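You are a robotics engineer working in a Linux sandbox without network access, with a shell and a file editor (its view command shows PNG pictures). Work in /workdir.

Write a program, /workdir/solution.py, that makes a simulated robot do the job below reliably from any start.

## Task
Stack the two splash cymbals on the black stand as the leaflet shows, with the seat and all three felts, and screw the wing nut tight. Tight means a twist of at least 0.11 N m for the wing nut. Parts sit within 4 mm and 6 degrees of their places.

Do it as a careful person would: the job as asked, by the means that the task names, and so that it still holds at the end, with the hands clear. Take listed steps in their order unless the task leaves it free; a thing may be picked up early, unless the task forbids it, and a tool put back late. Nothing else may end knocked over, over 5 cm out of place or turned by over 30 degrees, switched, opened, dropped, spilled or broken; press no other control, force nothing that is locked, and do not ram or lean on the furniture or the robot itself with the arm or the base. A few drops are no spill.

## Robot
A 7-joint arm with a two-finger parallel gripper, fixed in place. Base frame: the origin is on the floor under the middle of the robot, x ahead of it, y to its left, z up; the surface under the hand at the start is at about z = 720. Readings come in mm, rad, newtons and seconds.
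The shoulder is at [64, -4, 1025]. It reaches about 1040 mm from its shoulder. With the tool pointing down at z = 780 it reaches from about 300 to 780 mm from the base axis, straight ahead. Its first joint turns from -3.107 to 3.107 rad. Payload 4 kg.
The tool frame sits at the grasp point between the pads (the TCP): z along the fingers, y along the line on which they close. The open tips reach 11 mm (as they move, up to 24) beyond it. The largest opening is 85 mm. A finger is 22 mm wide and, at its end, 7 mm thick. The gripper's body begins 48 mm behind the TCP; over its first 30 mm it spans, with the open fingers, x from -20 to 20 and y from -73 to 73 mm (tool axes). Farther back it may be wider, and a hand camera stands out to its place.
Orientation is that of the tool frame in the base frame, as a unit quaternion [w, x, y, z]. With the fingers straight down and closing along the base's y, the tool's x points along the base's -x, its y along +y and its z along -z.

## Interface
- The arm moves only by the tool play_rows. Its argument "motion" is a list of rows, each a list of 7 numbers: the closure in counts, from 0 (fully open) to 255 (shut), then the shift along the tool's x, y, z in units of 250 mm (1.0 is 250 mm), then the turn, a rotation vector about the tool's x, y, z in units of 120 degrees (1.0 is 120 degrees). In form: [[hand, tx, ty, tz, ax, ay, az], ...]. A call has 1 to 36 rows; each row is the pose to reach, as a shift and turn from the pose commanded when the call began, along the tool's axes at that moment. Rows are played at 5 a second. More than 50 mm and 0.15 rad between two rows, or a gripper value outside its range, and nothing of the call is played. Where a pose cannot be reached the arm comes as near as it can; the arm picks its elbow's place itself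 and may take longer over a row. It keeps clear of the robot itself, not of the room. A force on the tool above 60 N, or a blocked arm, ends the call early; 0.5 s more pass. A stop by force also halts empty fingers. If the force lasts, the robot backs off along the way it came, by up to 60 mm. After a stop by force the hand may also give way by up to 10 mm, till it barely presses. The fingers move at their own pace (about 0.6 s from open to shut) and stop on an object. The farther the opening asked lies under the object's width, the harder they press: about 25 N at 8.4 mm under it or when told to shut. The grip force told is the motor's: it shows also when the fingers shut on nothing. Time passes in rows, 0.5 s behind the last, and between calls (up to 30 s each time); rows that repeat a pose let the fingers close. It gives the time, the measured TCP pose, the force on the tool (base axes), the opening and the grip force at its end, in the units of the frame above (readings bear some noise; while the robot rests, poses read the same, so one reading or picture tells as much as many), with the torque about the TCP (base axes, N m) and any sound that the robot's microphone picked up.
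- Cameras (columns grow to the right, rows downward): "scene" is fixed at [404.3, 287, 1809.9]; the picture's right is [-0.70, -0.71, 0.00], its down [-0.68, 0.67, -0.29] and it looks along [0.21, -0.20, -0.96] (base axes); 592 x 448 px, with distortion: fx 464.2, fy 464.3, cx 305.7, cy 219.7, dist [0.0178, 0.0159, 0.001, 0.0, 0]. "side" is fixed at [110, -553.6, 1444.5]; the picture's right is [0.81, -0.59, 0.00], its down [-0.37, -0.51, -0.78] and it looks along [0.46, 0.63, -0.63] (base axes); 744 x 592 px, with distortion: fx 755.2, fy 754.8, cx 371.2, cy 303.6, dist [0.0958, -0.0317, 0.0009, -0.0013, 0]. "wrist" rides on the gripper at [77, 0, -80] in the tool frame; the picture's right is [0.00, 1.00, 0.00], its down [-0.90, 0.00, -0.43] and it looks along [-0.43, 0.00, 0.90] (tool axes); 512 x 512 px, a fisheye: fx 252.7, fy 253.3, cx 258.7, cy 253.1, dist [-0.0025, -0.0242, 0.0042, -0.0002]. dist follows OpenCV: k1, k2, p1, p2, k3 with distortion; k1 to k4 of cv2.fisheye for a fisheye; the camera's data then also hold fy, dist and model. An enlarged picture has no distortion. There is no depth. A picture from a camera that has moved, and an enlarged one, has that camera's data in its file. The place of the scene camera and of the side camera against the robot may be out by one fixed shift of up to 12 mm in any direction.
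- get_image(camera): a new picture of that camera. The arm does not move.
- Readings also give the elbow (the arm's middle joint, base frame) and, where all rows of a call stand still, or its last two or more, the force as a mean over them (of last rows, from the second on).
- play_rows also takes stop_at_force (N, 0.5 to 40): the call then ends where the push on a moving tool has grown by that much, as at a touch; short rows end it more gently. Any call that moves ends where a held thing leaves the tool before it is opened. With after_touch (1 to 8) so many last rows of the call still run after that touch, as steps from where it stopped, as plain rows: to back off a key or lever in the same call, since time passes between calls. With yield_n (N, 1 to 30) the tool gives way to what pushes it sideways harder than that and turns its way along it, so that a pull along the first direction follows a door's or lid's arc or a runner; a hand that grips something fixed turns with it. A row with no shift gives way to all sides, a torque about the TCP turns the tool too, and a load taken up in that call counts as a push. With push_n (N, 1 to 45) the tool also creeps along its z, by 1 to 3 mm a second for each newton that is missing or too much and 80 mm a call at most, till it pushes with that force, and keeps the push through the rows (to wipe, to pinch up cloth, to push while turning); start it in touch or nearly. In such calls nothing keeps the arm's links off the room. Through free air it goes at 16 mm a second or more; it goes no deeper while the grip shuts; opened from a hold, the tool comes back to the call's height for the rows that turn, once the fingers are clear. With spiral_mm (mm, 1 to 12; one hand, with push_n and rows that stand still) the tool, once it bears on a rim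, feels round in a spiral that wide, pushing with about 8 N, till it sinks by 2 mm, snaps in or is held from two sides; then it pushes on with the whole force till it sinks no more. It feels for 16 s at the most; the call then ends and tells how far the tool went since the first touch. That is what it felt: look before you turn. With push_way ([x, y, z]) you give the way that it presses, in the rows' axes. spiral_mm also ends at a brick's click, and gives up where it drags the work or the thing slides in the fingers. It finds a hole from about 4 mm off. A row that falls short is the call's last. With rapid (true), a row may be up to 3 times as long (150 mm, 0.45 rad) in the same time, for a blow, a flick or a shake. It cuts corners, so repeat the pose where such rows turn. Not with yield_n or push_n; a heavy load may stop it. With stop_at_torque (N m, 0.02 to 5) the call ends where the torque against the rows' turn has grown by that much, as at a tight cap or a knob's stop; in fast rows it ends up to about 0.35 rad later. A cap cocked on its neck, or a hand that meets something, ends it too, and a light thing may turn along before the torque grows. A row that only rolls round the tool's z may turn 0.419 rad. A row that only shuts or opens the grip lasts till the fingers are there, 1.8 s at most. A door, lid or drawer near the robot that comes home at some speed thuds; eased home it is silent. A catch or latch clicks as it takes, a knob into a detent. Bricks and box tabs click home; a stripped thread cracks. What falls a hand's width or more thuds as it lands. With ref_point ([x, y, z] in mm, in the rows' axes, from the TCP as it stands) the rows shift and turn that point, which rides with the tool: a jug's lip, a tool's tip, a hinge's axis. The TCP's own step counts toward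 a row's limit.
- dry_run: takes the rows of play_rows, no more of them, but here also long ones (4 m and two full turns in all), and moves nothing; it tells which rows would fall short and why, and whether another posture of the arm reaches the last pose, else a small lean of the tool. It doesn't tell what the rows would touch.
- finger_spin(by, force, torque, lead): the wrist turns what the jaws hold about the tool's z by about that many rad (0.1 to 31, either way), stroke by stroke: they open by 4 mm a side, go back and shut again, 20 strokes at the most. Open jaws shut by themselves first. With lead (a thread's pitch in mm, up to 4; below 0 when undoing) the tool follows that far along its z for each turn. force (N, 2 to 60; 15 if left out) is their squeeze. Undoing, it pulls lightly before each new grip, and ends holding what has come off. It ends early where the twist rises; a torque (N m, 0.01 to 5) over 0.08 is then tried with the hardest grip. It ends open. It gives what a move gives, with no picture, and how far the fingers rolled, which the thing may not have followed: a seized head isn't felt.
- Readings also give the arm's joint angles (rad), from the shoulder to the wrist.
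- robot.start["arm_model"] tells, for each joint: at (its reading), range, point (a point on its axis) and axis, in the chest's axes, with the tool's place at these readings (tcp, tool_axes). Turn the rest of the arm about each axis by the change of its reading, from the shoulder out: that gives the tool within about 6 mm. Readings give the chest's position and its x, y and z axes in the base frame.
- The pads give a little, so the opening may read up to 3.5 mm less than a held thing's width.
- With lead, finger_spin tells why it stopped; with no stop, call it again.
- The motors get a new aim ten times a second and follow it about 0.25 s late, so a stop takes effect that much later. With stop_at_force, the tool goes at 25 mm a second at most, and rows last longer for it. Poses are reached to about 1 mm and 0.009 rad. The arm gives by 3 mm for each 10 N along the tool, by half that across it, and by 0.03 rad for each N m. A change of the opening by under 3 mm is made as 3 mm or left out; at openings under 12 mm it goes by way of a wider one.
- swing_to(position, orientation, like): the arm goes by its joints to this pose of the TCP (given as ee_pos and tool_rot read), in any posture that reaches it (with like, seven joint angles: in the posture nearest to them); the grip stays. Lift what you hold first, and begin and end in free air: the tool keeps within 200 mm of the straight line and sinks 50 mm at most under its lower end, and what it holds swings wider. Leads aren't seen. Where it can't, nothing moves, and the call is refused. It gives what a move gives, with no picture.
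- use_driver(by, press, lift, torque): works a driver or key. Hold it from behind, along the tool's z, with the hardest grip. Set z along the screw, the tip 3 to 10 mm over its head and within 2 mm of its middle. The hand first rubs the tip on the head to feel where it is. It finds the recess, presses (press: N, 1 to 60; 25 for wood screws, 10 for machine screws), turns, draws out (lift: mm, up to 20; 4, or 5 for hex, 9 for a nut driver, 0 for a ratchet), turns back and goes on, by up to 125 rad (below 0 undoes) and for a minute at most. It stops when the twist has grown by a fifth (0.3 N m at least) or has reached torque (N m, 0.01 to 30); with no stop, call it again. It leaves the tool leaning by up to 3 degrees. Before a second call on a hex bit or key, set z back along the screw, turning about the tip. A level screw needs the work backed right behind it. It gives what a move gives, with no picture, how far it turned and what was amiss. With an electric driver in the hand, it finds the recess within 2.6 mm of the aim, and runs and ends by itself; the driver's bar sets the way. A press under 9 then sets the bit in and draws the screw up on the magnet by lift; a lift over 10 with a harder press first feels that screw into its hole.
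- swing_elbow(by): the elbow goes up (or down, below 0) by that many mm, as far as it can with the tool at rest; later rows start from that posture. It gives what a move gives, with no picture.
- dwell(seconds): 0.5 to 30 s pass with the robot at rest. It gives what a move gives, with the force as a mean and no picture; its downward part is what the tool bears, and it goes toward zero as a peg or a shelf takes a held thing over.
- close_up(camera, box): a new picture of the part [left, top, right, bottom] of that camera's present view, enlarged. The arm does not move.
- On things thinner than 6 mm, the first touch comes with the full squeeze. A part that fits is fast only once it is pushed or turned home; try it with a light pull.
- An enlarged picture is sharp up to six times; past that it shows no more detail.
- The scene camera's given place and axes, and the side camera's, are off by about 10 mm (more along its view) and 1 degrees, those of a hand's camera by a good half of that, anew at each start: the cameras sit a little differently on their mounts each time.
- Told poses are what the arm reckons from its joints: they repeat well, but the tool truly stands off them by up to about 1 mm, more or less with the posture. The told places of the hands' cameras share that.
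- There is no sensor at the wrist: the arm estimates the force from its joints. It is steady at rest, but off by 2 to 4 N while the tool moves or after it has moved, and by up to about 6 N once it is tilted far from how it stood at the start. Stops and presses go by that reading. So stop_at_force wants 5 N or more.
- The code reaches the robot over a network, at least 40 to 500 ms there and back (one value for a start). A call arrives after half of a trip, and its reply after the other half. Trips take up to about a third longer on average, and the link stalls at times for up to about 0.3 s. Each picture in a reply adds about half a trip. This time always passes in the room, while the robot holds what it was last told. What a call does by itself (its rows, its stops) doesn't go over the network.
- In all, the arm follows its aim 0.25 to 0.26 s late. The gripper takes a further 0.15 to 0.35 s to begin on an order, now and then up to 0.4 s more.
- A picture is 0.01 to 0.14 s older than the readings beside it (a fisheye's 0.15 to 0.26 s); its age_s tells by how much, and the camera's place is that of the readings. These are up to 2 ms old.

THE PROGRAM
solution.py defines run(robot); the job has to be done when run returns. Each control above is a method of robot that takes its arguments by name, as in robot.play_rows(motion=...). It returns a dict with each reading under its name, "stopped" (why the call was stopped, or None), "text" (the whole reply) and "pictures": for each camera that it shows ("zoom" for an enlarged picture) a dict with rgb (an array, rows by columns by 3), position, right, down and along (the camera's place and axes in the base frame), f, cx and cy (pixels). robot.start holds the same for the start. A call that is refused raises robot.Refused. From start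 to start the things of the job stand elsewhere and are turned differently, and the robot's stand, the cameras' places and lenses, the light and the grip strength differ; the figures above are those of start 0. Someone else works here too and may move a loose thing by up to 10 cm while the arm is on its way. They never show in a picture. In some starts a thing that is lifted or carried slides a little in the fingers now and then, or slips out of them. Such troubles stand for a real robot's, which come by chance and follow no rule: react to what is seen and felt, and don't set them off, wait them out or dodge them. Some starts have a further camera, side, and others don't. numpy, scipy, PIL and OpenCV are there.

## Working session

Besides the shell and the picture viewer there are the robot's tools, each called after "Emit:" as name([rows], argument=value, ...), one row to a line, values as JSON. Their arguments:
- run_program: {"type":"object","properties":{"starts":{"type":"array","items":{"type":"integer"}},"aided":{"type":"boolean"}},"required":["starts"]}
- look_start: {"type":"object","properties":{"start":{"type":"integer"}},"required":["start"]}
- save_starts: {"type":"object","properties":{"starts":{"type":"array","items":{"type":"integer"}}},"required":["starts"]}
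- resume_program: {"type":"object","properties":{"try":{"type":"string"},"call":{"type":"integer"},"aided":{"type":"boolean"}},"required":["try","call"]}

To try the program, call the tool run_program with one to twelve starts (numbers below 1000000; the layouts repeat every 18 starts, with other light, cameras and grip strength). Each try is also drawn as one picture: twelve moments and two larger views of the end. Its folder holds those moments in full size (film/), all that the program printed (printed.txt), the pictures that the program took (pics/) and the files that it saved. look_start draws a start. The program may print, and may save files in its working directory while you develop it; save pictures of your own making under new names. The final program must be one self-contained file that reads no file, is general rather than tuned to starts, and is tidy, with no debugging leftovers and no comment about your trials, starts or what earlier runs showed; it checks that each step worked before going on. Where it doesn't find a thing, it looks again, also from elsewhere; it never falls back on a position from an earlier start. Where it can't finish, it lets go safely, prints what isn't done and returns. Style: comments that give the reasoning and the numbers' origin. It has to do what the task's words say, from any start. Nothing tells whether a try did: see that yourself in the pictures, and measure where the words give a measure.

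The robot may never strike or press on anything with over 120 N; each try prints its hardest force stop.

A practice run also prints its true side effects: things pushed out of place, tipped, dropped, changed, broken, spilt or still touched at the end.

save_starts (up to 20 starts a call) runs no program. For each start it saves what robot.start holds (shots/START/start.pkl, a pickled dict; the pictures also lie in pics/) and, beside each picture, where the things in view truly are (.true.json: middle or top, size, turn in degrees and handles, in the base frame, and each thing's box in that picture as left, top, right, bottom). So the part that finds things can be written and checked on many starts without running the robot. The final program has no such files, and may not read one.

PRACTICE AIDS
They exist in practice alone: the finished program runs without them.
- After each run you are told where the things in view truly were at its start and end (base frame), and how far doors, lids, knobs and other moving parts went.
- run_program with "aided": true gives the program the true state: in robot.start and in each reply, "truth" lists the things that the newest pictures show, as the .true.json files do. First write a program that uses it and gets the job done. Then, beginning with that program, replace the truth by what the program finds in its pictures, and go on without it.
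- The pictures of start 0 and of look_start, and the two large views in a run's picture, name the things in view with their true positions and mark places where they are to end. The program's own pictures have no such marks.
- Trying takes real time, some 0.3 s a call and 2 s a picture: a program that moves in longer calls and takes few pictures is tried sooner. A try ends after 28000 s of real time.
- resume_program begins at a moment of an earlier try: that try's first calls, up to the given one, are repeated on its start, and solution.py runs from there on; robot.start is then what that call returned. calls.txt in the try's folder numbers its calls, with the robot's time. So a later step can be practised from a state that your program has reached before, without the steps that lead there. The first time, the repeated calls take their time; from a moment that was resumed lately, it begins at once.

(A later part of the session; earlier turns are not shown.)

```bash
cd /workdir && cat src/f_bench.py
```

```text
# ---------------------------------------------------------------- what stands where

@dataclass(eq=False)
class Thing:
    part: Part
    fit: Fit
    wings: float = 0.0          # the direction of an upright nut's wings

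    @property
    def fallen(self):
        return self.fit.tilt > 45

    @property
    def place(self):
        """The foot; for a fallen nut, the spot of the table under its middle."""
        return at(self.fit.point(12), TABLE) if self.fallen else self.fit.foot


def cylinders(part, foot):
    return [(foot[0], foot[1], radius, foot[2] + low, foot[2] + high) for radius, low, high in part.solids]


class Bench:
    """The things on the table, as last seen."""

    MAP_STEP = 2.0
    LEAFLET_TOP = TABLE + 275.0

    def __init__(self, eyes):
        self.eyes = eyes
        self.stand = None       # place of the rod
        self.stack = []         # the parts that are on it
        self.things = []        # the parts that are not, the cymbals on their rests included
        self.rests = {}
        self.touched = set()    # the kinds of part that the hand has been at
        self.dismissed = []     # the last places where a close look showed no part
        self.points = grid(*WORK, self.MAP_STEP)
        self.seen = np.zeros(self.points.shape[:2], bool)
        self.bare = np.zeros_like(self.seen)
        self.to_wall = np.full(self.seen.shape, 500, np.float32)
        self.to_edge = np.full(self.seen.shape, 500, np.float32)

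    def every(self, part):
        return [thing for thing in self.things if thing.part is part]

    def level(self, count=None):
        """Height of the foot of the part that follows so many on the stack; by default, of the next."""
        return TABLE + STAND.rise + sum(part.rise for part in self.stack[:count])

    def solids(self, without=None):
        found = [c for rest in self.rests.values() for c in cylinders(REST, rest)]
        found += [c for thing in self.things if thing is not without for c in cylinders(thing.part, thing.place)]
        if self.stand is not None:
            found += cylinders(STAND, self.stand)
            found += [c for k, part in enumerate(self.stack) for c in cylinders(part, at(self.stand, self.level(k)))]
        return np.reshape(found, (-1, 5))

    def lookup(self, chart, points):
        cells = (points[..., 1::-1] - self.points[0, 0, 1::-1]) / self.MAP_STEP
        return sample(chart, cells.reshape(1, -1, 2))[0]

    def room(self, poses, body, without=None):
        """The least distance between points that ride with the tool and anything on the table."""
        points = np.concatenate([pose.outside(body) for pose in poses])
        if points[:, 2].min() < TABLE + 1:
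            return -99.0
        points = points[points[:, 2] < self.LEAFLET_TOP][:32000]
        if not len(points):
            return 99.0
        least = min(99.0, float(self.lookup(self.to_wall, points).min()))
        points = points[points[:, 2] < ROD_TOP + 40]
        for x, y, radius, low, high in self.solids(without) if len(points) else ():
            beside = np.hypot(points[:, 0] - x, points[:, 1] - y) - radius
            least = min(least, np.maximum(beside, np.abs(points[:, 2] - (low + high) / 2) - (high - low) / 2).min())
        return float(least)

    def shows(self, thing, pose):
        """Whether nothing stands between a small part and the hand camera at a pose."""
        sight_lines = np.linspace(CAMERA, pose.inside(ring_points(Fit(thing.place), 15, 12, 6)[0]), 80)
        return self.room([pose], sight_lines.reshape(-1, 3), thing) > 0

    def covered(self, view, margin):
        """Which table points the known things and the fingers hide from the hand camera."""
        cover = np.zeros(self.seen.shape, np.uint8)
        spots = [(at((x, y), z), radius) for x, y, radius, low, high in self.solids()
                 for z in np.linspace(low, high, int((high - low) / 8) + 2)]
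        fingers = hand_points(self.eyes.arm.opening)
        spots += [(point, 2.0) for point in self.eyes.arm.pose.outside(fingers[fingers[:, 2] > -30])]
        for spot, radius in spots:
            scale = (view.position[2] - TABLE) / max(view.position[2] - spot[2], 20)
            cell = (view.position + scale * (spot - view.position) - self.points[0, 0]) / self.MAP_STEP
            cv2.circle(cover, (int(cell[1]), int(cell[0])), int((scale * radius + margin) / self.MAP_STEP), 1, -1)
        return cover > 0

    def update(self, view):
        """Take in a wide picture: follow the things that have moved and add those that are new."""
        colours, inside = view.plan(self.points)
        inside &= view.project(self.points)[..., 1] < view.picture["cy"] + 0.38 * view.picture["f"]    # the hand
        bare = bare_table(colours, inside, self.MAP_STEP)
        share = cv2.blur(bare.astype(np.float32), (11, 11))
        self.things = [thing for thing in self.things
                       if self.lookup(share, view.slide(thing.fit.point(10), TABLE))[0] < 0.8]
        self.find_stand(view)
        for cymbal in CYMBALS:
            if cymbal not in self.stack:
                self.find_cymbal(view, cymbal)
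        self.chart(view, bare, inside)
        self.find_felts(view)
        self.find_grey_parts(view, colours, bare, inside)

    def outlines(self, view, ring, z, count):
        scores, points = ring_scores(view, [ring], at(WORK[0], z), WORK[1], 3.0)
        return [(Fit(place), score) for place, score in peaks(scores, points, count, 15)]

    def landmark(self):
        """What shows the stand's place, and its height: the dark base, or the large cymbal once that covers it."""
        return (LARGE, self.level(ORDER.index(LARGE))) if LARGE in self.stack else (STAND, TABLE)

    def look_at_stand(self, place):
        part, z = self.landmark()
        guess = Fit(at(place, z))
        return find(self.eyes.close(guess.point(part.rings[0][1]), part.radius + 15), part.rings[:1], guess, 6)

    def find_stand(self, view):
        part, z = self.landmark()
        places = [] if self.stand is None else [self.stand]
        for fit, score in self.outlines(view, part.rings[0], z, 6):
            darker = np.mean(ring_tone(view, fit, 85, 0) - ring_tone(view, fit, 55, 12))
            if score > 0.35 and (darker > 0.2 or part is LARGE):
                places.append(fit.foot)
        for place in places:
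            fit = self.look_at_stand(place)
            if fit.support > 0.45:
                # A place measured from close by is kept, unless the stand has clearly left it.
                if self.stand is None or gap(fit.foot, self.stand) > 9:
                    self.stand = at(fit.foot, TABLE)
                return

    def find_cymbal(self, view, part):
        for fit, score in self.outlines(view, part.rings[0], TABLE + REST.rise, 1):
            red, _, blue = ring_tone(view, fit, 0.7 * part.radius, -15)
            fit = fit_rings([view], part.rings[:1], fit, 4.0)
            on_stack = self.stand is not None and gap(fit.foot, self.stand) < STAND.radius + REST.radius
            if score > 0.55 and red - blue > 0.1 and not on_stack:
                self.things = [thing for thing in self.things if thing.part is not part] + [Thing(part, fit)]
                self.rests[part] = at(fit.foot, TABLE)

    def chart(self, view, bare, inside):
        """What is neither bare table nor a known thing, and is large, counts as tall: the leaflet."""
        self.seen |= inside & ~self.covered(view, 10)
        self.bare |= cv2.morphologyEx(bare.astype(np.uint8), cv2.MORPH_OPEN, disc(4)) > 0
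        broad = cv2.morphologyEx(self.bare.astype(np.uint8), cv2.MORPH_OPEN, disc(12))      # without the legs
        _, labels, sizes, _ = cv2.connectedComponentsWithStats(broad)
        top = np.argwhere(labels == 1 + sizes[1:, cv2.CC_STAT_AREA].argmax())[:, ::-1]
        table = np.zeros(self.seen.shape, np.uint8)
        cv2.fillConvexPoly(table, cv2.boxPoints(cv2.minAreaRect(top.astype(np.float32))).astype(np.int32), 1)
        self.to_edge = cv2.distanceTransform(table, cv2.DIST_L2, 5) * self.MAP_STEP
        for x, y, radius, _, _ in self.solids():
            self.bare |= np.hypot(self.points[..., 0] - x, self.points[..., 1] - y) < radius
        other = (self.seen & ~self.bare & (self.to_edge > 20)).astype(np.uint8)
        walls = cv2.dilate(cv2.erode(other, disc(35 / self.MAP_STEP)), disc(52 / self.MAP_STEP)) & other
        self.to_wall = np.minimum(cv2.distanceTransform(1 - walls, cv2.DIST_L2, 5), 250) * self.MAP_STEP

    def is_open_table(self, place):
        return self.lookup(self.to_wall, place)[0] > 5 and self.lookup(self.to_edge, place)[0] > 10

    def note(self, thing):
        self.things = [old for old in self.things if old.part is not thing.part
                       or (thing.part is FELT and gap(old.fit.foot, thing.fit.foot) > 30)] + [thing]

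    def find_felts(self, view):
        scores, points = ring_scores(view, FELT.rings, *WORK, 1.5)
        stacked = [view.slide(at(self.stand, self.level(k) + 12), TABLE + 12)
                   for k in range(len(self.stack) + 1) if self.stand is not None]
        for place, score in peaks(scores, points, 6, 25):
            fit = Fit(place)
            on_stack = any(gap(spot, place) < 15 for spot in stacked[1:])
            if score > 0.6 and is_red(view, fit) and self.is_open_table(place) and not on_stack:
                self.note(Thing(FELT, fit_rings([view], FELT.rings, fit)))

    def identify(self, view, part, place, search):
        """A small part near a place, or None."""
        thing = Thing(part, find(view, part.rings, Fit(place), search))
        if part is NUT:
            thing.wings, winged = find_wings(view, thing.fit)
            thing.fit.support = min(thing.fit.support, winged)      # small rings alone fit many things
        if part is NUT and NUT in self.touched and thing.fit.support < 0.75:
            fallen = find_fallen_nut(view, place, search)
            if fallen.support > max(thing.fit.support, 0.64):       # other things give up to 0.63
                return Thing(NUT, fallen)
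        return thing if thing.fit.support > 0.55 and is_red(view, thing.fit) == (part is FELT) else None

    def forget(self, thing):
        """Drop a thing that is not there after all, and pass over its place in the next searches."""
        self.things.remove(thing)
        self.dismissed = [*self.dismissed[-2:], thing.place]

    def find_grey_parts(self, view, colours, bare, inside):
        """The seat and the nut are too small for a wide picture: enlarge each unexplained speck."""
        missing = [part for part in (SEAT, NUT) if part not in self.stack and not self.every(part)]
        shade = tone(colours)
        sharp = np.linalg.norm(blur(shade, 0.7) - blur(shade, 3.0), axis=-1)
        open_table = inside & ~self.covered(view, 8) & (self.to_wall > 8) & (self.to_edge > 8)
        steep = unit(view.position - self.points)[..., 2] > 0.56     # under 34 degrees, any edge looks like a part
        in_reach = np.linalg.norm(self.points - at(SHOULDER, TABLE), axis=-1) < 880
        specks = blur(sharp * (open_table & steep & in_reach & ~bare), 5.0)
        for place, strength in peaks(specks, self.points, 8, 45):
            if not missing or strength < 0.015:
                break
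            close = self.eyes.close(place, 50)
            found = [thing for part in missing for thing in [self.identify(close, part, place, 30)]
                     if thing and self.is_open_table(thing.place)
                     and all(gap(thing.place, spot) > 8 for spot in self.dismissed)]
            if found:
                best = max(found, key=lambda thing: thing.fit.support)
                self.note(best)
                missing.remove(best.part)

    def beyond_stand(self, points):
        """How far places are from the patch behind the stand, where the arm can't get under the large cymbal."""
        middle = self.stand + 90 * unit(at(self.stand - SHOULDER, 0))
        return np.linalg.norm((points - middle)[..., :2], axis=-1) - 60

    def free_spot(self, near):
        """The closest place with room all round for the hand, in easy reach."""
        points = self.points[::5, ::5].reshape(-1, 3)
        space = np.min([self.lookup(self.to_wall, points), self.lookup(self.to_edge, points),
                        self.beyond_stand(points)], axis=0)
        for x, y, radius, _, _ in [*self.solids(), *cylinders(LARGE, self.stand)]:
            space = np.minimum(space, np.hypot(points[:, 0] - x, points[:, 1] - y) - radius)
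        reach = np.linalg.norm(points[:, :2] - SHOULDER[:2], axis=1)
        cost = np.linalg.norm(points - near, axis=1) - 20 * np.minimum(space, 95)
        return points[np.where((reach > 360) & (reach < 640), cost, np.inf).argmin()]
```

```bash
cd /workdir && sed -n 1,350p src/g_job.py
```

```text
# ---------------------------------------------------------------- the job

TRAVEL = ROD_TOP + 65.0         # a TCP height at which a held seat still passes over the rod
# From the first pose the hand camera looks straight down on the whole table; the next two
# are a half turn apart, which shows how the camera is mounted.  The rest look behind things.
OVERLOOK = Pose([400, 0, 1060], from_above(0, 25))
MOUNT_LOOKS = (Pose([520, -60, 940], from_above(90)), Pose([520, 60, 940], from_above(-90)))
FAR_LOOKS = (Pose([660, -180, 1020], from_above(-15, 25)), Pose([620, 220, 1020], from_above(20, 25)),
             Pose([360, -200, 1000], from_above(-35, 15)), Pose([360, 200, 1000], from_above(35, 15)))
BOW = 7.3                       # slope of a cymbal near its rim
OVERLAP = 30.0                  # how far the 37 mm long pads reach in from a cymbal's rim
CLEAR = OVERLAP + 24.0          # how far back from there the fingers pass the rim freely


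@dataclass
class Grip:
    thing: Thing
    pose: Pose
    opening: float
    lean: float
    room: float
    wide: bool                  # round a nut's wings too, which only serves to move it


def way_up(pose):
    """How far back along the fingers the travelling height lies."""
    return max(TRAVEL - pose.position[2], 0) / -pose.axes[2, 2]


def approaches(thing, wide):
    """Groups of ways to take a small part, the best first, as (yaw, lean, roll, degrees askew)."""
    if thing.fallen:
        # Across its wing tips, and with the hand over its top, a fallen nut can be stood up again.
        foot = bearing(-thing.fit.axis)
        for lean, roll in ((15, 0), (5, 0), (50, 180), (42, 180)):
            yield [(foot + off, lean, roll, off) for off in (0, -8, 8)]
    if thing.part is not NUT or thing.fallen:
        yaws = [(yaw, 0) for yaw in range(0, 360, 10)]
    elif wide:
        yaws = [(thing.wings + off + side, off) for off in (0, -8, 8) for side in (90, -90)]
    else:
        # The wings have to stay between the jaws; they have 36 degrees of play there.
        yaws = [(thing.wings + off + side, off) for off in (0, -12, 12, -24, 24) for side in (0, 180)]
    for lean in (0, 15, 25, 35, 45, 52, 58):
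        yield [(yaw, lean, roll, off) for yaw, off in yaws for roll in ((180, 0) if lean else (180,))]


def plan_grip(bench, thing, wide=False):
    """The best grip on a small part that leaves room for the hand, or None."""
    part, wide, tight = thing.part, wide or thing.fallen, []
    if wide:
        # One wing of a fallen nut may lie on the table, so the finger tips have to skim that.
        width, opening, tips = SPAN, SPAN + 16, 0.0 if thing.fallen else 6.0
    else:
        width, opening, tips = part.width, part.opening, part.tips
    spot, hand = at(thing.fit.point(16), TABLE), hand_points(opening)
    for group in approaches(thing, wide):
        options = []
        for yaw, lean, roll, askew in group:
            # The grip's middle lies 6 mm up the pads; a leaning finger's corner reaches lower.
            height = tips + 11 * np.sin(np.radians(lean)) + 6 * np.cos(np.radians(lean))
            pose = Pose(spot + height * UP, from_above(yaw, lean, roll)).back(tip_reach(width) - 6)
            path = [pose.back(d) for d in np.linspace(0, way_up(pose), 14)]
            if joint_margin(path) > 0:
                carried = part_points(part, Fit(pose.inside(thing.place), pose.axes[2]))
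                room = min(bench.room(path, hand, thing), bench.room(path[1:], carried, thing) + 3)
                merit = min(room, 15) + 8 * bench.shows(thing, pose) - abs(posture([pose])[0, 6]) - abs(askew) / 8
                options.append((merit, Grip(thing, pose, opening, lean, room, wide)))
        roomy = [option for option in options if option[1].room > 7]
        if roomy:
            return max(roomy, key=lambda option: option[0])[1]
        tight += [grip for _, grip in options if grip.room > 2.5]
    if not tight and part is NUT and not wide:
        return plan_grip(bench, thing, True)
    return max(tight, key=lambda grip: grip.room - grip.lean / 15, default=None)


class Job:
    def __init__(self, robot):
        self.arm = Arm(robot)
        self.eyes = Eyes(robot, self.arm)
        self.bench = Bench(self.eyes)
        self.load = None        # the thing in the jaws, with its fit in the tool frame
        self.pinched = None     # the pose in which the last cymbal was taken

    # ------------------------------------------------------------ getting about

    def held(self):
        """The load's fit in the base frame."""
        return Fit(self.arm.pose.outside(self.load.fit.foot), self.arm.pose.axes @ self.load.fit.axis)

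    def hold(self, part, fit):
        pose = self.arm.pose
        self.load = Thing(part, Fit(pose.inside(fit.foot), fit.axis @ pose.axes))

    def body(self):
        """Points of the hand and its load, in the tool frame."""
        load = [part_points(self.load.part, self.load.fit)] if self.load else []
        return np.concatenate([hand_points(self.arm.width), *load])

    def rise(self):
        """To the travelling height: straight up where that is free, else back along the fingers."""
        aim = self.arm.aim
        if way_up(aim) > 3:
            path = aim.steps(aim.lifted(TRAVEL), 15)
            free = self.bench.room(path, hand_points(self.arm.width)) > 3 and joint_margin(path) > -0.1
            with suppress(OutOfReach):      # travel() checks the way on from wherever this ends
                self.arm.move(path[-1] if free else aim.back(way_up(aim)))

    def travel(self, goal):
        """Go to a pose above the things, by a detour where the direct way is blocked."""
        arm, bench, body = self.arm, self.bench, self.body()
        if arm.aim.distance(goal) < 60:
            return None if arm.aim.distance(goal) < 3 else arm.move(goal)
        needed = min(15, bench.room([arm.pose], body) - 2, bench.room([goal], body) - 2)
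        middle = tool_pose((arm.reply["joint angles"] + posture([goal])[0]) / 2)
        detours = [[middle.moved([-pull, 0, rise])] for pull in (0, 70, 140, 210) for rise in (0, 70)]
        for stops in [[], *detours, [OVERLOOK]]:
            path = swing_path(arm.reply["joint angles"], *posture([*stops, goal]))
            if joint_margin([*stops, goal]) > -0.1 and bench.room(path, body) > needed:
                if all(arm.swing(stop) for stop in [*stops, goal]):
                    return None
        # With the elbow far out to one side a swing sinks low, whereas rows keep to a straight line.
        if arm.aim.distance(OVERLOOK) < 60 or bench.room(arm.aim.steps(OVERLOOK), body) < needed:
            raise Trouble("no free way for the hand")
        arm.move(OVERLOOK)
        return self.travel(goal)

    def overlook(self):
        self.travel(OVERLOOK)
        if self.arm.opening < 85:
            self.arm.grip(85)
        self.bench.update(self.eyes.wide())

    def prepare(self):
        """Look the table over and learn how the hand camera is mounted."""
        self.travel(OVERLOOK)
        views = [self.eyes.wide()]
        self.bench.update(views[0])
        for pose in MOUNT_LOOKS:
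            self.travel(pose)
            views.append(self.eyes.wide())
        self.eyes.mount["wrist"] = calibrate([view.picture for view in views])
        self.bench = Bench(self.eyes)
        self.bench.update(View(views[-1].picture, self.eyes.mount["wrist"]))

    def lacking(self):
        """The parts that are neither on the stack nor known to be on the table."""
        bench = self.bench
        missing = [part for part in ORDER if len(bench.every(part)) + bench.stack.count(part) < ORDER.count(part)]
        return missing + [STAND] * (bench.stand is None)

    def looks(self):
        """Poses from which to see what the overlook does not: under the large cymbal, and behind things."""
        if LARGE in self.bench.stack and self.bench.stand is not None:
            ahead = bearing(self.bench.stand - SHOULDER)
            for yaw in ahead + np.array([150, 90, 30, -30, -90, -150]):
                yield Pose(at(self.bench.stand + 130 * rot("z", yaw)[:, 0], TRAVEL), from_above(yaw))
        yield from FAR_LOOKS

    def survey(self):
        """Look the table over, and from other places too for as long as something is not found."""
        self.overlook()
        for pose in self.looks():
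            if self.lacking() and joint_margin([pose]) > 0 and self.bench.room([pose], hand_points(85)) > 20:
                self.travel(pose)
                self.bench.update(self.eyes.wide())
        if self.lacking():
            self.bench.dismissed = []       # one of them may have been the part after all
        if self.bench.stand is None:
            raise Trouble("the stand is not in sight")

    # ------------------------------------------------------------ the small parts

    def sight(self, thing, search):
        """Find a small part afresh where a grip on it was planned.  Gives how far off that it is."""
        if not self.bench.shows(thing, self.arm.pose):
            return np.zeros(3)
        view = self.eyes.close(thing.place + 15 * UP, thing.part.radius + search + 8)
        seen, was = self.bench.identify(view, thing.part, thing.place, search), copy(thing)
        if not seen:
            self.bench.forget(thing)
            raise Trouble(f"the {thing.part.name} is no longer where it was")
        thing.fit, thing.wings = seen.fit, seen.wings
        tipped = np.degrees(np.linalg.norm(tipping(seen.fit.axis, was.fit.axis)))
        if gap(seen.place, was.place) > search - 3 or abs(wrap(seen.wings - was.wings, 180)) > 14 or tipped > 22:
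            raise Trouble(f"the {thing.part.name} has moved")
        return seen.place - was.place

    def pick(self, grip, keep=False):
        """Take a small part up: to the travelling height to keep it, else just off the table."""
        thing, pose, arm, bench = grip.thing, grip.pose, self.arm, self.bench
        part = thing.part
        self.travel(pose.back(way_up(pose)))
        arm.move(pose.back(55), opening=grip.opening)
        pose = pose.moved(self.sight(thing, 14))
        bench.touched.add(part)
        arm.move(pose.back(32))
        if arm.feel(pose, 8) and arm.pose.distance(pose) > 4:
            raise Trouble(f"the fingers met something beside the {part.name}")
        self.sight(thing, 7)
        bench.things.remove(thing)          # from here on it is held, or has to be sought anew
        if grip.wide:
            # Slowly, and no farther than for the full squeeze: wings that slip would shoot the nut out.
            arm.play([arm.aim] * 9, SPAN + np.array([9, 6, 3, 0, -3, -6, -9, -9, -9]))
        if not grip.wide or arm.width < SPAN - 7:
            arm.grip(0)
        widest = SPAN + 5 if grip.wide else part.width + 3
        if not 0.6 * part.width < arm.width < widest:       # a felt squashes to 0.7 of its width
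            raise Trouble(f"the jaws missed the {part.name}")
        self.hold(part, thing.fit)
        self.load.fit.foot[1] -= self.load.fit.point(12)[1]     # the jaws have centred it
        arm.move(pose.back(12), pose.back(way_up(pose) if keep else 45 / -pose.axes[2, 2]), pace=30)

    def holding_pose(self, foot, yaw, tilt=0.0):
        """The pose that has the load's foot at a place, its axis at most so far from upright,
        and the tool turned to a yaw."""
        held = self.held()
        righting = tipping(held.axis, UP) * max(1 - tilt / max(held.tilt, 0.01), 0)
        axes = rotvec(righting) @ self.arm.pose.axes
        axes = rot("z", yaw - bearing(np.cross(axes[:, 1], -UP))) @ axes
        return Pose(foot - axes @ self.load.fit.foot, axes)

    def plan_yaw(self, foot, rise, tilt=0.0, wrist=0.0, direct=False):
        """The yaw with room for lowering the load to a place, near a wrist angle (rad), or None.
        With direct, the straight way from here to the top of that descent has to be free too."""
        body, hand, options = self.body(), hand_points(self.arm.width + 16), []
        for yaw in range(0, 360, 10):
            pose = self.holding_pose(foot, yaw, tilt)
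            path = [pose.moved(z * UP) for z in np.linspace(0, rise, 8)]
            if pose.axes[2, 2] > -0.5 or joint_margin(path) < 0:
                continue
            room = self.bench.room(path, hand[hand[:, 2] < -20])        # the finger tips are meant to come close
            if direct:
                way = self.arm.aim.steps(path[-1], 20)
                smooth = np.abs(np.diff(posture([self.arm.aim, *way]), axis=0)).max() < 0.4
                room = min(room, self.bench.room(way, body) - 5) if smooth and joint_margin(way) > -0.1 else 0
            if room > 2:
                options.append((min(room, 20) - 4 * abs(posture([pose])[0, 6] - wrist), yaw))
        return max(options)[1] if options else None

    def put_down(self):
        """Stand the load on a free spot, by a low way if there is one.  A nut that was taken up lying is
        turned as far toward upright as the hand can lean; from 30 degrees it drops onto its foot."""
        arm = self.arm
        spot = self.bench.free_spot(at(arm.pose.position, TABLE))
        for low, tilt in [*product([True], range(0, 25, 4)), *product([False], range(0, 140, 4))]:
            foot = spot + (11 * np.sin(np.radians(tilt)) + 17 * max(-np.cos(np.radians(tilt)), 0)) * UP
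            yaw = self.plan_yaw(foot, 45 if low else TRAVEL - TABLE, tilt, arm.reply["joint angles"][6], low)
            if yaw is not None:
                break
        else:
            raise Trouble(f"no room to put the {self.load.part.name} down")
        pose = self.holding_pose(foot, yaw, tilt)
        if not low:
            self.rise()
            self.travel(pose.lifted(TRAVEL))
        arm.move(pose.moved(45 * UP), pose.moved(15 * UP))
        arm.feel(pose.moved(0.3 * UP))
        self.let_go(min(max(self.load.part.opening, arm.width + 16), 85))
        self.rise()

    def let_go(self, opening):
        self.load = None
        self.arm.grip(opening)

    def awkward(self):
        """The parts that would be hard to get at once the large cymbal overhangs the table."""
        if LARGE in self.bench.stack:
            return []
        later = copy(self.bench)
        later.stack = list(ORDER[:-1])
        later.things = [thing for thing in later.things if thing.part is not LARGE]
        return [thing for thing in later.every(FELT) + later.every(NUT) if gap(thing.fit.foot, later.stand) < 260
                for grip in [plan_grip(later, thing)]
                if not grip or grip.wide or grip.room < 7 or later.beyond_stand(thing.place) < 60]

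    def take(self, part):
        """Get one such part into an upright grip; one that needs another grip is first set down anew."""
        for _ in range(4):
            grips = [grip for thing in self.bench.every(part) for grip in [plan_grip(self.bench, thing)] if grip]
            if not grips:
                for thing in self.bench.every(part):
                    self.bench.forget(thing)
                raise Trouble(f"no {part.name} is in sight and in reach")
            # Taking the one closest to the robot first clears the way to the cymbals.
            urgent = self.awkward() if len(grips) > 1 else []
            grip = min(grips, key=lambda grip: (grip.thing not in urgent, grip.lean, grip.pose.position[0]))
            upright = grip.lean == 0 and not grip.wide
            self.pick(grip, keep=upright)
            if upright:
                return
            self.put_down()
            self.survey()
        raise Trouble(f"the {part.name} can't be taken upright")

    def gather(self):
        """Bring the awkward parts out into the open."""
        for _ in range(3):
            grip = next(filter(None, (plan_grip(self.bench, thing) for thing in self.awkward())), None)
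            if not grip:
                return
            self.pick(grip)
            self.put_down()
            self.overlook()

    def find_rod(self, view, search=10.0, part=None):
        """The rod's tip, found by way of the uppermost part or of one that should lie on that."""
        stack = self.bench.stack
        z = self.bench.level() if part else self.bench.level(len(stack) - 1) if stack else TABLE
        part = part or (stack[-1] if stack else STAND)
        # Alone, a cymbal's hole would fit the sleeve's rim too, so all rings are first sought together.
        column = [(3.15, ROD_TOP - z, WHOLE)] + [(6.25, SLEEVE_TOP - z, WHOLE)] * (part in CYMBALS)
        rough = find(view, (*part.rings, *column), Fit(at(self.bench.stand, z)), search)
        below = find(view, part.rings, rough, 2.0, tilt=0.01 if part is STAND else 3.0)
        return find(view, ROD_TIP, Fit(at(below.foot, ROD_TOP)), 2.5), below

    def line_up(self, yaw):
        """Hover over the rod and measure it and the load in one picture.  Gives the rod's tip."""
        part, arm = self.load.part, self.arm
        for _ in range(3):
            # From 50 mm above the tip and 10 mm behind it, the hand camera sees it past the load.
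            hover = self.holding_pose(at(self.bench.stand, ROD_TOP + 50), yaw)
            self.travel(hover.moved(-10 * hover.axes[:, 0]))
            expected = self.held()
            view = self.eyes.close([expected.point(part.solids[-1][2]), expected.foot,
                                    at(self.bench.stand, self.bench.level())], 28)
            tip, below = self.find_rod(view)
            if tip.support < 0.4 or below.support < 0.35:
                raise Trouble("the rod is not where it was")
            self.bench.stand = at(tip.foot, TABLE)
            squash = (arm.width - 0.5) / part.width if part is FELT else 1.0
            # Its apparent size tells the height only roughly, so a slide has to show clearly to count.
            fit = max((find(view.unsquashed(arm.pose, squash), part.rings, Fit(expected.point(slide), expected.axis),
                            8, tilt=6.0, height=1.5) for slide in (0, 3, -3, 6, -6, 9)),
                      key=lambda fit: fit.support - 0.015 * abs(fit.foot[2] - expected.foot[2]))
            if fit.support < 0.5:
                raise Trouble(f"the {part.name} is not in the fingers as it was")
            self.hold(part, fit)
            self.load.fit.foot[1] *= squash
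            if fit.tilt < 3:
                return tip.foot
        raise Trouble(f"the {part.name} won't stay upright")

    def thread(self, part):
        """Put the held seat, felt or nut over the rod."""
        arm = self.arm
        # A squashed felt does not pass the seat's sleeve; it drops home once it is let go there.
        # The nut slides 5.5 mm down the rod till its thread stops it.
```

```bash
cd /workdir && sed -n 351,700p src/g_job.py
```

```text
        end = {SEAT: self.bench.level() + 0.5, FELT: SLEEVE_TOP + 1, NUT: ROD_TOP - 8}[part]
        # The nut starts with the wrist wound back, so that it gets most of a turn in one go.
        yaw = self.plan_yaw(at(self.bench.stand, end), ROD_TOP + 50 - end, wrist=2.6 if part is NUT else 0.0)
        if yaw is None:
            raise Trouble("no room for the hand at the stand")
        caught = ROD_TOP - 3 if part is NUT else end + 8       # a part that stops higher is not on the rod
        for _ in range(3):
            tip = self.line_up(yaw)
            over = self.holding_pose(tip, yaw, 1.0)        # a measured tilt is good to a degree
            arm.move(over.moved(20 * UP), over.moved(6 * UP))
            arm.feel(over.moved((end - ROD_TOP) * UP))
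            if self.held().foot[2] > caught and part is not FELT:      # a felt would slide in the fingers
                arm.play([arm.aim] * 2, push_n=8, spiral_mm=4)
                if end + 2 < self.held().foot[2] < ROD_TOP - 6:
                    arm.feel(arm.aim.moved((end - self.held().foot[2]) * UP))
            if self.held().foot[2] < caught:
                break
            arm.move(arm.aim.moved((ROD_TOP + 30 - self.held().foot[2]) * UP))
        else:
            raise Trouble(f"the {part.name} does not go onto the rod")
        if part is NUT:
            self.turn(self.held().foot, np.degrees(posture([arm.aim])[0, 6] + 2.6), push_n=5)
        self.let_go(60 if part is NUT else part.opening)
        arm.move(arm.aim.lifted(TRAVEL))

    # ------------------------------------------------------------ the cymbals

    @staticmethod
    def pinch(part, foot, yaw, tilt, flip):
        """The pose that holds a cymbal by its rim, the near side raised by a tilt, and the cymbal's fit."""
        lean = rot("z", yaw) @ rot("y", tilt)
        rim = foot + lean @ [-part.radius, 0, part.rings[0][1] - 0.5]
        return Pose(rim, from_aside(yaw, tilt - BOW, flip)).back(tip_reach(0) - OVERLAP), Fit(foot, lean[:, 2])

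    def plan_cymbal(self, thing):
        """From which side to take a cymbal and from which to lay it on, as (take, its fit, lay, opening).

        The rim is too close to the table for a level hand, so the jaws close with the hand a
        little high: the lower finger tips the cymbal about the far edge of its rest's column."""
        part, bench = thing.part, self.bench
        tilt, laying = (12.0, 8.0) if part is LARGE else (15.0, 9.5)
        takes, lays = [], []
        for yaw in range(-100, 101, 5):
            for flip in (1, -1):
                pivot = thing.fit.foot + 16 * rot("z", yaw)[:, 0]
                foot = pivot - 16 * (rot("z", yaw) @ rot("y", tilt))[:, 0]
                pose, fit = self.pinch(part, foot, yaw, tilt, flip)
                opening = 2 * (pose.position[2] - thing.fit.point(part.rings[0][1])[2] + 6.5)
                path = [pose.back(CLEAR).lifted(z) for z in np.linspace(1000, pose.position[2] + 30, 6)]
                path += [pose.back(d) for d in np.linspace(CLEAR, 0, 4)] + [pose.lifted(z) for z in (850, 900, 940)]
                margin = joint_margin(path)
                if margin > 0:
                    room = bench.room(path, hand_points(opening), thing)
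                    takes.append((min(room, 25) + 40 * min(margin, 0.25), room, yaw, flip, pose, fit, opening))
                lay = self.pinch(part, at(bench.stand, bench.level() + 4), yaw, laying, flip)[0]
                path = [lay.lifted(z) for z in (930, 890, 860)] + [lay, lay.back(CLEAR / 2)]
                path += [lay.back(CLEAR).lifted(z) for z in np.linspace(lay.position[2], 1000, 5)]
                margin = joint_margin(path)
                if margin > 0:
                    hand = hand_points(14)
                    room = bench.room(path, hand[hand[:, 2] < -30], thing)
                    lays.append((min(room, 25) + 40 * min(margin, 0.25), room, yaw, flip, lay))
        pairs = [(take[0] + lay[0] - 0.05 * abs(take[2] - lay[2]), take, lay)
                 for take in takes for lay in lays if take[3] == lay[3] and min(take[1], lay[1]) > 6]
        for _, take, lay in sorted(pairs, key=lambda pair: -pair[0])[:40]:
            swings = swing_path(*posture([lay[4].back(CLEAR).lifted(1000), OVERLOOK, take[4].back(CLEAR).lifted(1000)]))
            carry = take[4].lifted(940).steps(lay[4].lifted(930))
            if bench.room(swings, hand_points(85)) > 10 and joint_margin(carry) > -0.05:
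                return take[4], take[5], lay[4], take[6]
        return None

    def aim_scene_camera(self):
        """Correct the scene camera so that it sees the rod's tip where the hand camera did."""
        self.eyes.mount["scene"] = np.zeros(6)
        view = self.eyes.close(at(self.bench.stand, self.bench.level()), 70, "scene")
        tip, below = self.find_rod(view, 45)
        if below.support < 0.35:
            raise Trouble("the stand is not where it was")
        seen = tip if tip.support > 0.4 else below
        self.eyes.mount["scene"][:3] = at(self.bench.stand - seen.foot, 0) @ view.axes

    def see_cymbal(self, part, guess, search, sags=(0,)):
        """A cymbal at the fingers, which may hang from them by some angle more than guessed.
        The scene camera has it in full view, where the hand camera sees it edge-on."""
        view = self.eyes.close(guess.point(-15), part.radius + search + 8, "scene")
        fits = []
        for sag in sags:
            turn = rotvec(np.radians(sag) * unit(np.cross(UP, self.arm.pose.axes[:, 2])))
            foot = self.arm.pose.position + turn @ (guess.foot - self.arm.pose.position)
            fits.append(find(view, part.rings, Fit(foot, turn @ guess.axis), search, tilt=6.0))
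            if fits[-1].support > 0.65:
                break
        return max(fits, key=lambda fit: fit.support), view

    def lift_cymbal(self, part):
        """Take a cymbal off its rest.  Gives the pose in which to lay it on."""
        arm, bench = self.arm, self.bench
        if not bench.every(part):
            raise Trouble(f"the {part.name} is not on its rest")
        thing = bench.every(part)[0]

        def look():
            return find(self.eyes.close(thing.fit.point(-15), part.radius + 15), part.rings, thing.fit, 6, tilt=2.0)

        self.travel(OVERLOOK)
        thing.fit = look()
        plan = self.plan_cymbal(thing)
        if not plan:
            raise Trouble(f"no room to take the {part.name}")
        take, fit, lay, opening = plan
        self.travel(take.back(CLEAR).lifted(1000))
        arm.move(take.back(CLEAR).lifted(890), opening=opening)
        there = look()
        self.aim_scene_camera()
        before = self.see_cymbal(part, thing.fit, 20)[0]
        if there.support < 0.35 or gap(there.foot, thing.fit.foot) > 18:    # so flat a view errs by up to 12 mm
            raise Trouble(f"the {part.name} has moved")
        arm.move(take.back(CLEAR))
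        if arm.feel(take, 8, 8):
            raise Trouble(f"the fingers met something at the {part.name}")
        if before.support > 0.55 and gap(self.see_cymbal(part, before, 10)[0].foot, before.foot) > 3:
            raise Trouble(f"the {part.name} has moved")
        arm.play([arm.aim] * 11, np.r_[np.linspace(opening, 0, 8), 0, 0, 0])
        if not 0.6 < arm.width < 5:
            raise Trouble(f"the jaws missed the {part.name}")
        bench.things.remove(thing)
        self.hold(part, fit)
        bench.touched.add(part)
        self.pinched = take
        arm.move(take.moved(24 * UP), pace=6)
        arm.move(take.lifted(940), pace=20)
        return lay

    def see_held_cymbal(self):
        """Measure how the cymbal sits in the jaws; it sags and may slide.  Unseen, it is taken as it was."""
        part, pose = self.load.part, self.arm.pose
        fit, view = self.see_cymbal(part, self.held(), 22, (0, 8, 16, -8))
        if fit.support > 0.38:
            # One picture gives no height, but the rim has to pass between the pads.
            rim = ring_points(fit, part.radius - 10, part.rings[0][1] + 0.8)[0]
            pinched = pose.inside(rim[np.linalg.norm(rim - pose.position, axis=1).argmin()])
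            fit.foot = view.slide(fit.foot, fit.foot[2] - pinched[1] * pose.axes[2, 1])
            self.hold(part, fit)

    def centre_cymbal(self, z):
        """Bring the cymbal's hole to a height on the rod's axis; it has 1.25 mm of play on the sleeve."""
        for _ in range(4):
            miss = at(self.bench.stand, z) - self.held().foot
            if np.hypot(*miss[:2]) < 1.2 and abs(miss[2]) < 3:
                return
            self.arm.feel(self.arm.aim.moved(miss))
            self.see_held_cymbal()

    def lay_cymbal(self, lay):
        arm = self.arm
        arm.move(lay.lifted(930), pace=30)
        self.bench.look_at_stand(self.bench.stand)
        self.see_held_cymbal()
        self.centre_cymbal(ROD_TOP + 8)
        for _ in range(3):
            self.centre_cymbal(ROD_TOP - 10)
            arm.feel(arm.aim.moved((self.bench.level() + 4 - self.held().foot[2]) * UP), pace=4)
            self.see_held_cymbal()
            if self.held().foot[2] < SLEEVE_TOP - 2:
                break
        self.leave_cymbal()

    def leave_cymbal(self):
        """The rim sinks onto the lower finger, and slides off it as the hand backs out."""
        self.let_go(max(14, self.arm.opening))
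        self.arm.move(self.arm.aim.back(CLEAR), pace=6)
        self.arm.move(self.arm.aim.lifted(1000))

    # ------------------------------------------------------------ the wing nut

    def turn(self, centre, degrees, lead=0.0, **limits):
        """Turn the hand clockwise about the rod, 8 degrees a row."""
        start = self.arm.aim
        turns = np.linspace(0, degrees, int(abs(degrees) / 8) + 2)[1:]
        return self.arm.play([Pose(centre + rot("z", -a) @ (start.position - centre) - lead * a / 360 * UP,
                                   rot("z", -a) @ start.axes) for a in turns], **limits)

    def find_nut(self):
        """The nut on the rod and its wings, at whichever height down to its seat it fits best."""
        stand, seat = self.bench.stand, self.bench.level(len(ORDER) - 1)
        view = self.eyes.close(at(stand, seat + 17), 38)
        fits = [find(view, NUT.rings, Fit(at(stand, z)), 4, height=3.0) for z in (seat + 1, seat + 6, seat + 11)]
        nut = max(fits, key=lambda fit: fit.support)
        if nut.support < 0.7 or gap(nut.foot, stand) > 6:
            return None
        return Thing(NUT, nut, find_wings(view, nut)[0])

    def screw_down(self):
        """Half turns with the jaws on the nut's body, till it no longer follows them.

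        The arm reads a twist only to about 0.2 N m, so the proof is taken from the pads: they slip
        on the round body at 0.3 to 0.5 N m, well over the 0.11 asked for.  That also keeps the last
        turn from straining the thread or dragging the stand round."""
        arm, bench = self.arm, self.bench
        seat = bench.level(len(ORDER) - 1)
        ahead = bearing(bench.stand - SHOULDER)

        def wind_back(nut):
            """Roll the open hand as far back as the wrist allows, with the wings between the jaws."""
            start, goal = wrap(bearing(arm.aim.axes[:, 0]) - ahead), wrap(nut.wings - ahead - 60, 180) + 60
            place = at(nut.fit.foot, max(nut.fit.foot[2], seat) + 5 + tip_reach(NUT.width))
            count = int(abs(goal - start) / 8) + 2
            arm.play([Pose(place, from_above(ahead + yaw)) for yaw in [*np.linspace(start, goal, count), goal]], 70)
            return goal

        self.travel(Pose(at(bench.stand, TRAVEL), from_above(ahead)))
        arm.grip(70)
        if arm.feel(arm.aim.lifted(ROD_TOP + 24), 9):
            raise Trouble("the fingers met something beside the wing nut")
        nut, resisted = self.find_nut(), False
        for _ in range(36):     # the 9 turns down to the felt take about 18 strokes
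            if not nut:
                raise Trouble("the wing nut is not to be seen on the rod")
            stroke = wind_back(nut) + 90
            # Seen from the two ends of a stroke, the camera's errors cancel.
            before = self.find_nut() or nut
            centre = (nut.fit.foot + before.fit.foot) / 2
            bench.stand = at(centre, TABLE)
            arm.move(Pose(at(centre, arm.aim.position[2]), arm.aim.axes))
            arm.grip(0)
            gripped = abs(arm.width - NUT.width) < 4
            testing = gripped and resisted
            if testing:
                self.turn(centre, 26)       # within the wings' play between the jaws
            elif gripped:
                # A first small turn takes up the joints' friction, which would read as a twist.
                twist = arm.twist
                self.turn(centre, 7)
                # Until the thread has surely taken, the nut is pressed down instead of followed.
                press = {"push_n": 5} if centre[2] > ROD_TOP - 8 else {"lead": PITCH}
                resisted = arm.twist - twist > 0.25 or self.turn(centre, stroke - 7, stop_at_torque=0.22, **press)
            arm.grip(70)
            nut = self.find_nut()
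            if testing and nut:
                followed = abs(wrap(before.wings - nut.wings, 180))
                if followed < 11 and centre[2] > seat + 6:
                    raise Trouble("it sticks on the thread")
                if followed < 11:
                    return
                resisted = followed < 19
        raise Trouble("the wing nut does not get tight")

    # ------------------------------------------------------------ the whole

    def is_on(self, part):
        """Whether the next part lies in its place.  A felt that has caught on the sleeve is freed."""
        arm, bench = self.arm, self.bench
        ahead = bearing(bench.stand - SHOULDER)
        if part in CYMBALS:
            self.travel(OVERLOOK)
        elif np.linalg.norm(arm.pose.position - at(bench.stand, TRAVEL)) > 15:
            self.travel(Pose(at(bench.stand, TRAVEL), from_above(ahead)))
        if part is NUT:
            return self.find_nut() is not None
        for turn in (0, 90, 45, None):
            view = self.eyes.close([at(bench.stand, bench.level()), at(bench.stand, ROD_TOP)], part.radius + 14)
            tip, fit = self.find_rod(view, part=part)
            threaded = part in CYMBALS or (tip.support > 0.35 and gap(tip.foot, fit.foot) < 2.5)
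            # Glare may take half of a cymbal's edges.
            clear = fit.support > (0.35 if part in CYMBALS else 0.45)
            if clear and fit.tilt < 10 and threaded and (part is not FELT or is_red(view, fit)):
                return True
            heights = np.arange(bench.level(), SLEEVE_TOP + 5, 4)
            if turn is None or part is not FELT or not any(is_red(view, Fit(at(bench.stand, z))) for z in heights):
                return False
            # Closing the jaws round it centres it, and it drops as they open.
            pose = Pose(at(bench.stand, SLEEVE_TOP + tip_reach(FELT.width)), from_above(ahead + turn))
            self.travel(pose.lifted(TRAVEL))
            arm.grip(60)
            arm.feel(pose)
            arm.grip(0)
            arm.grip(60)
            arm.move(pose.lifted(TRAVEL))

    def withdraw(self):
        """Get the hand out and up, with anything that it still holds put down."""
        arm = self.arm
        if self.load:
            arm.grip(0)
            if arm.width < 0.6:
                self.load = None
        if arm.pose.axes[2, 2] > -0.5:
            if self.load:
                arm.move(arm.aim.lifted(940), self.pinched.lifted(940), self.pinched.moved(30 * UP), pace=20)
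                arm.feel(self.pinched)
            self.leave_cymbal()
            return
        if not self.load and arm.width > arm.opening + 3:
            arm.grip(min(arm.width + 14, 85))
        self.rise()
        if self.load:
            self.put_down()

    def add(self, part):
        """Put the next part on the stack.  After a slip or a miss it is sought and taken again."""
        for attempt in range(15):
            try:
                if attempt:
                    self.withdraw()
                    self.overlook()
                # A step that was cut short may still have left the part in its place.
                if not (attempt and part in self.bench.touched and part in self.lacking() and self.is_on(part)):
                    self.survey()
                    if part is LARGE:
                        self.gather()
                    if part in CYMBALS:
                        self.lay_cymbal(self.lift_cymbal(part))
                    else:
                        self.take(part)
                        self.thread(part)
                    if not self.is_on(part):
                        raise Trouble("it is not in its place")
                if part is NUT:
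                    self.screw_down()
                self.bench.stack.append(part)
                return
            except (Trouble, self.arm.robot.Refused) as trouble:
                print(f"With the {part.name}: {trouble}.  Looking again.")
        raise Trouble(f"the {part.name} could not be put on")


def run(robot):
    job = Job(robot)
    try:
        job.prepare()
        for part in ORDER:
            job.add(part)
        print("The stack is complete and the wing nut is tight.")
    except (Trouble, robot.Refused) as trouble:
        left = ", ".join(part.name for part in ORDER[len(job.bench.stack):])
        print(f"Stopped: {trouble}.  Not in place: {left}.  The wing nut is not tight.")
    with suppress(Trouble, robot.Refused):
        job.withdraw()
        job.travel(OVERLOOK)
```

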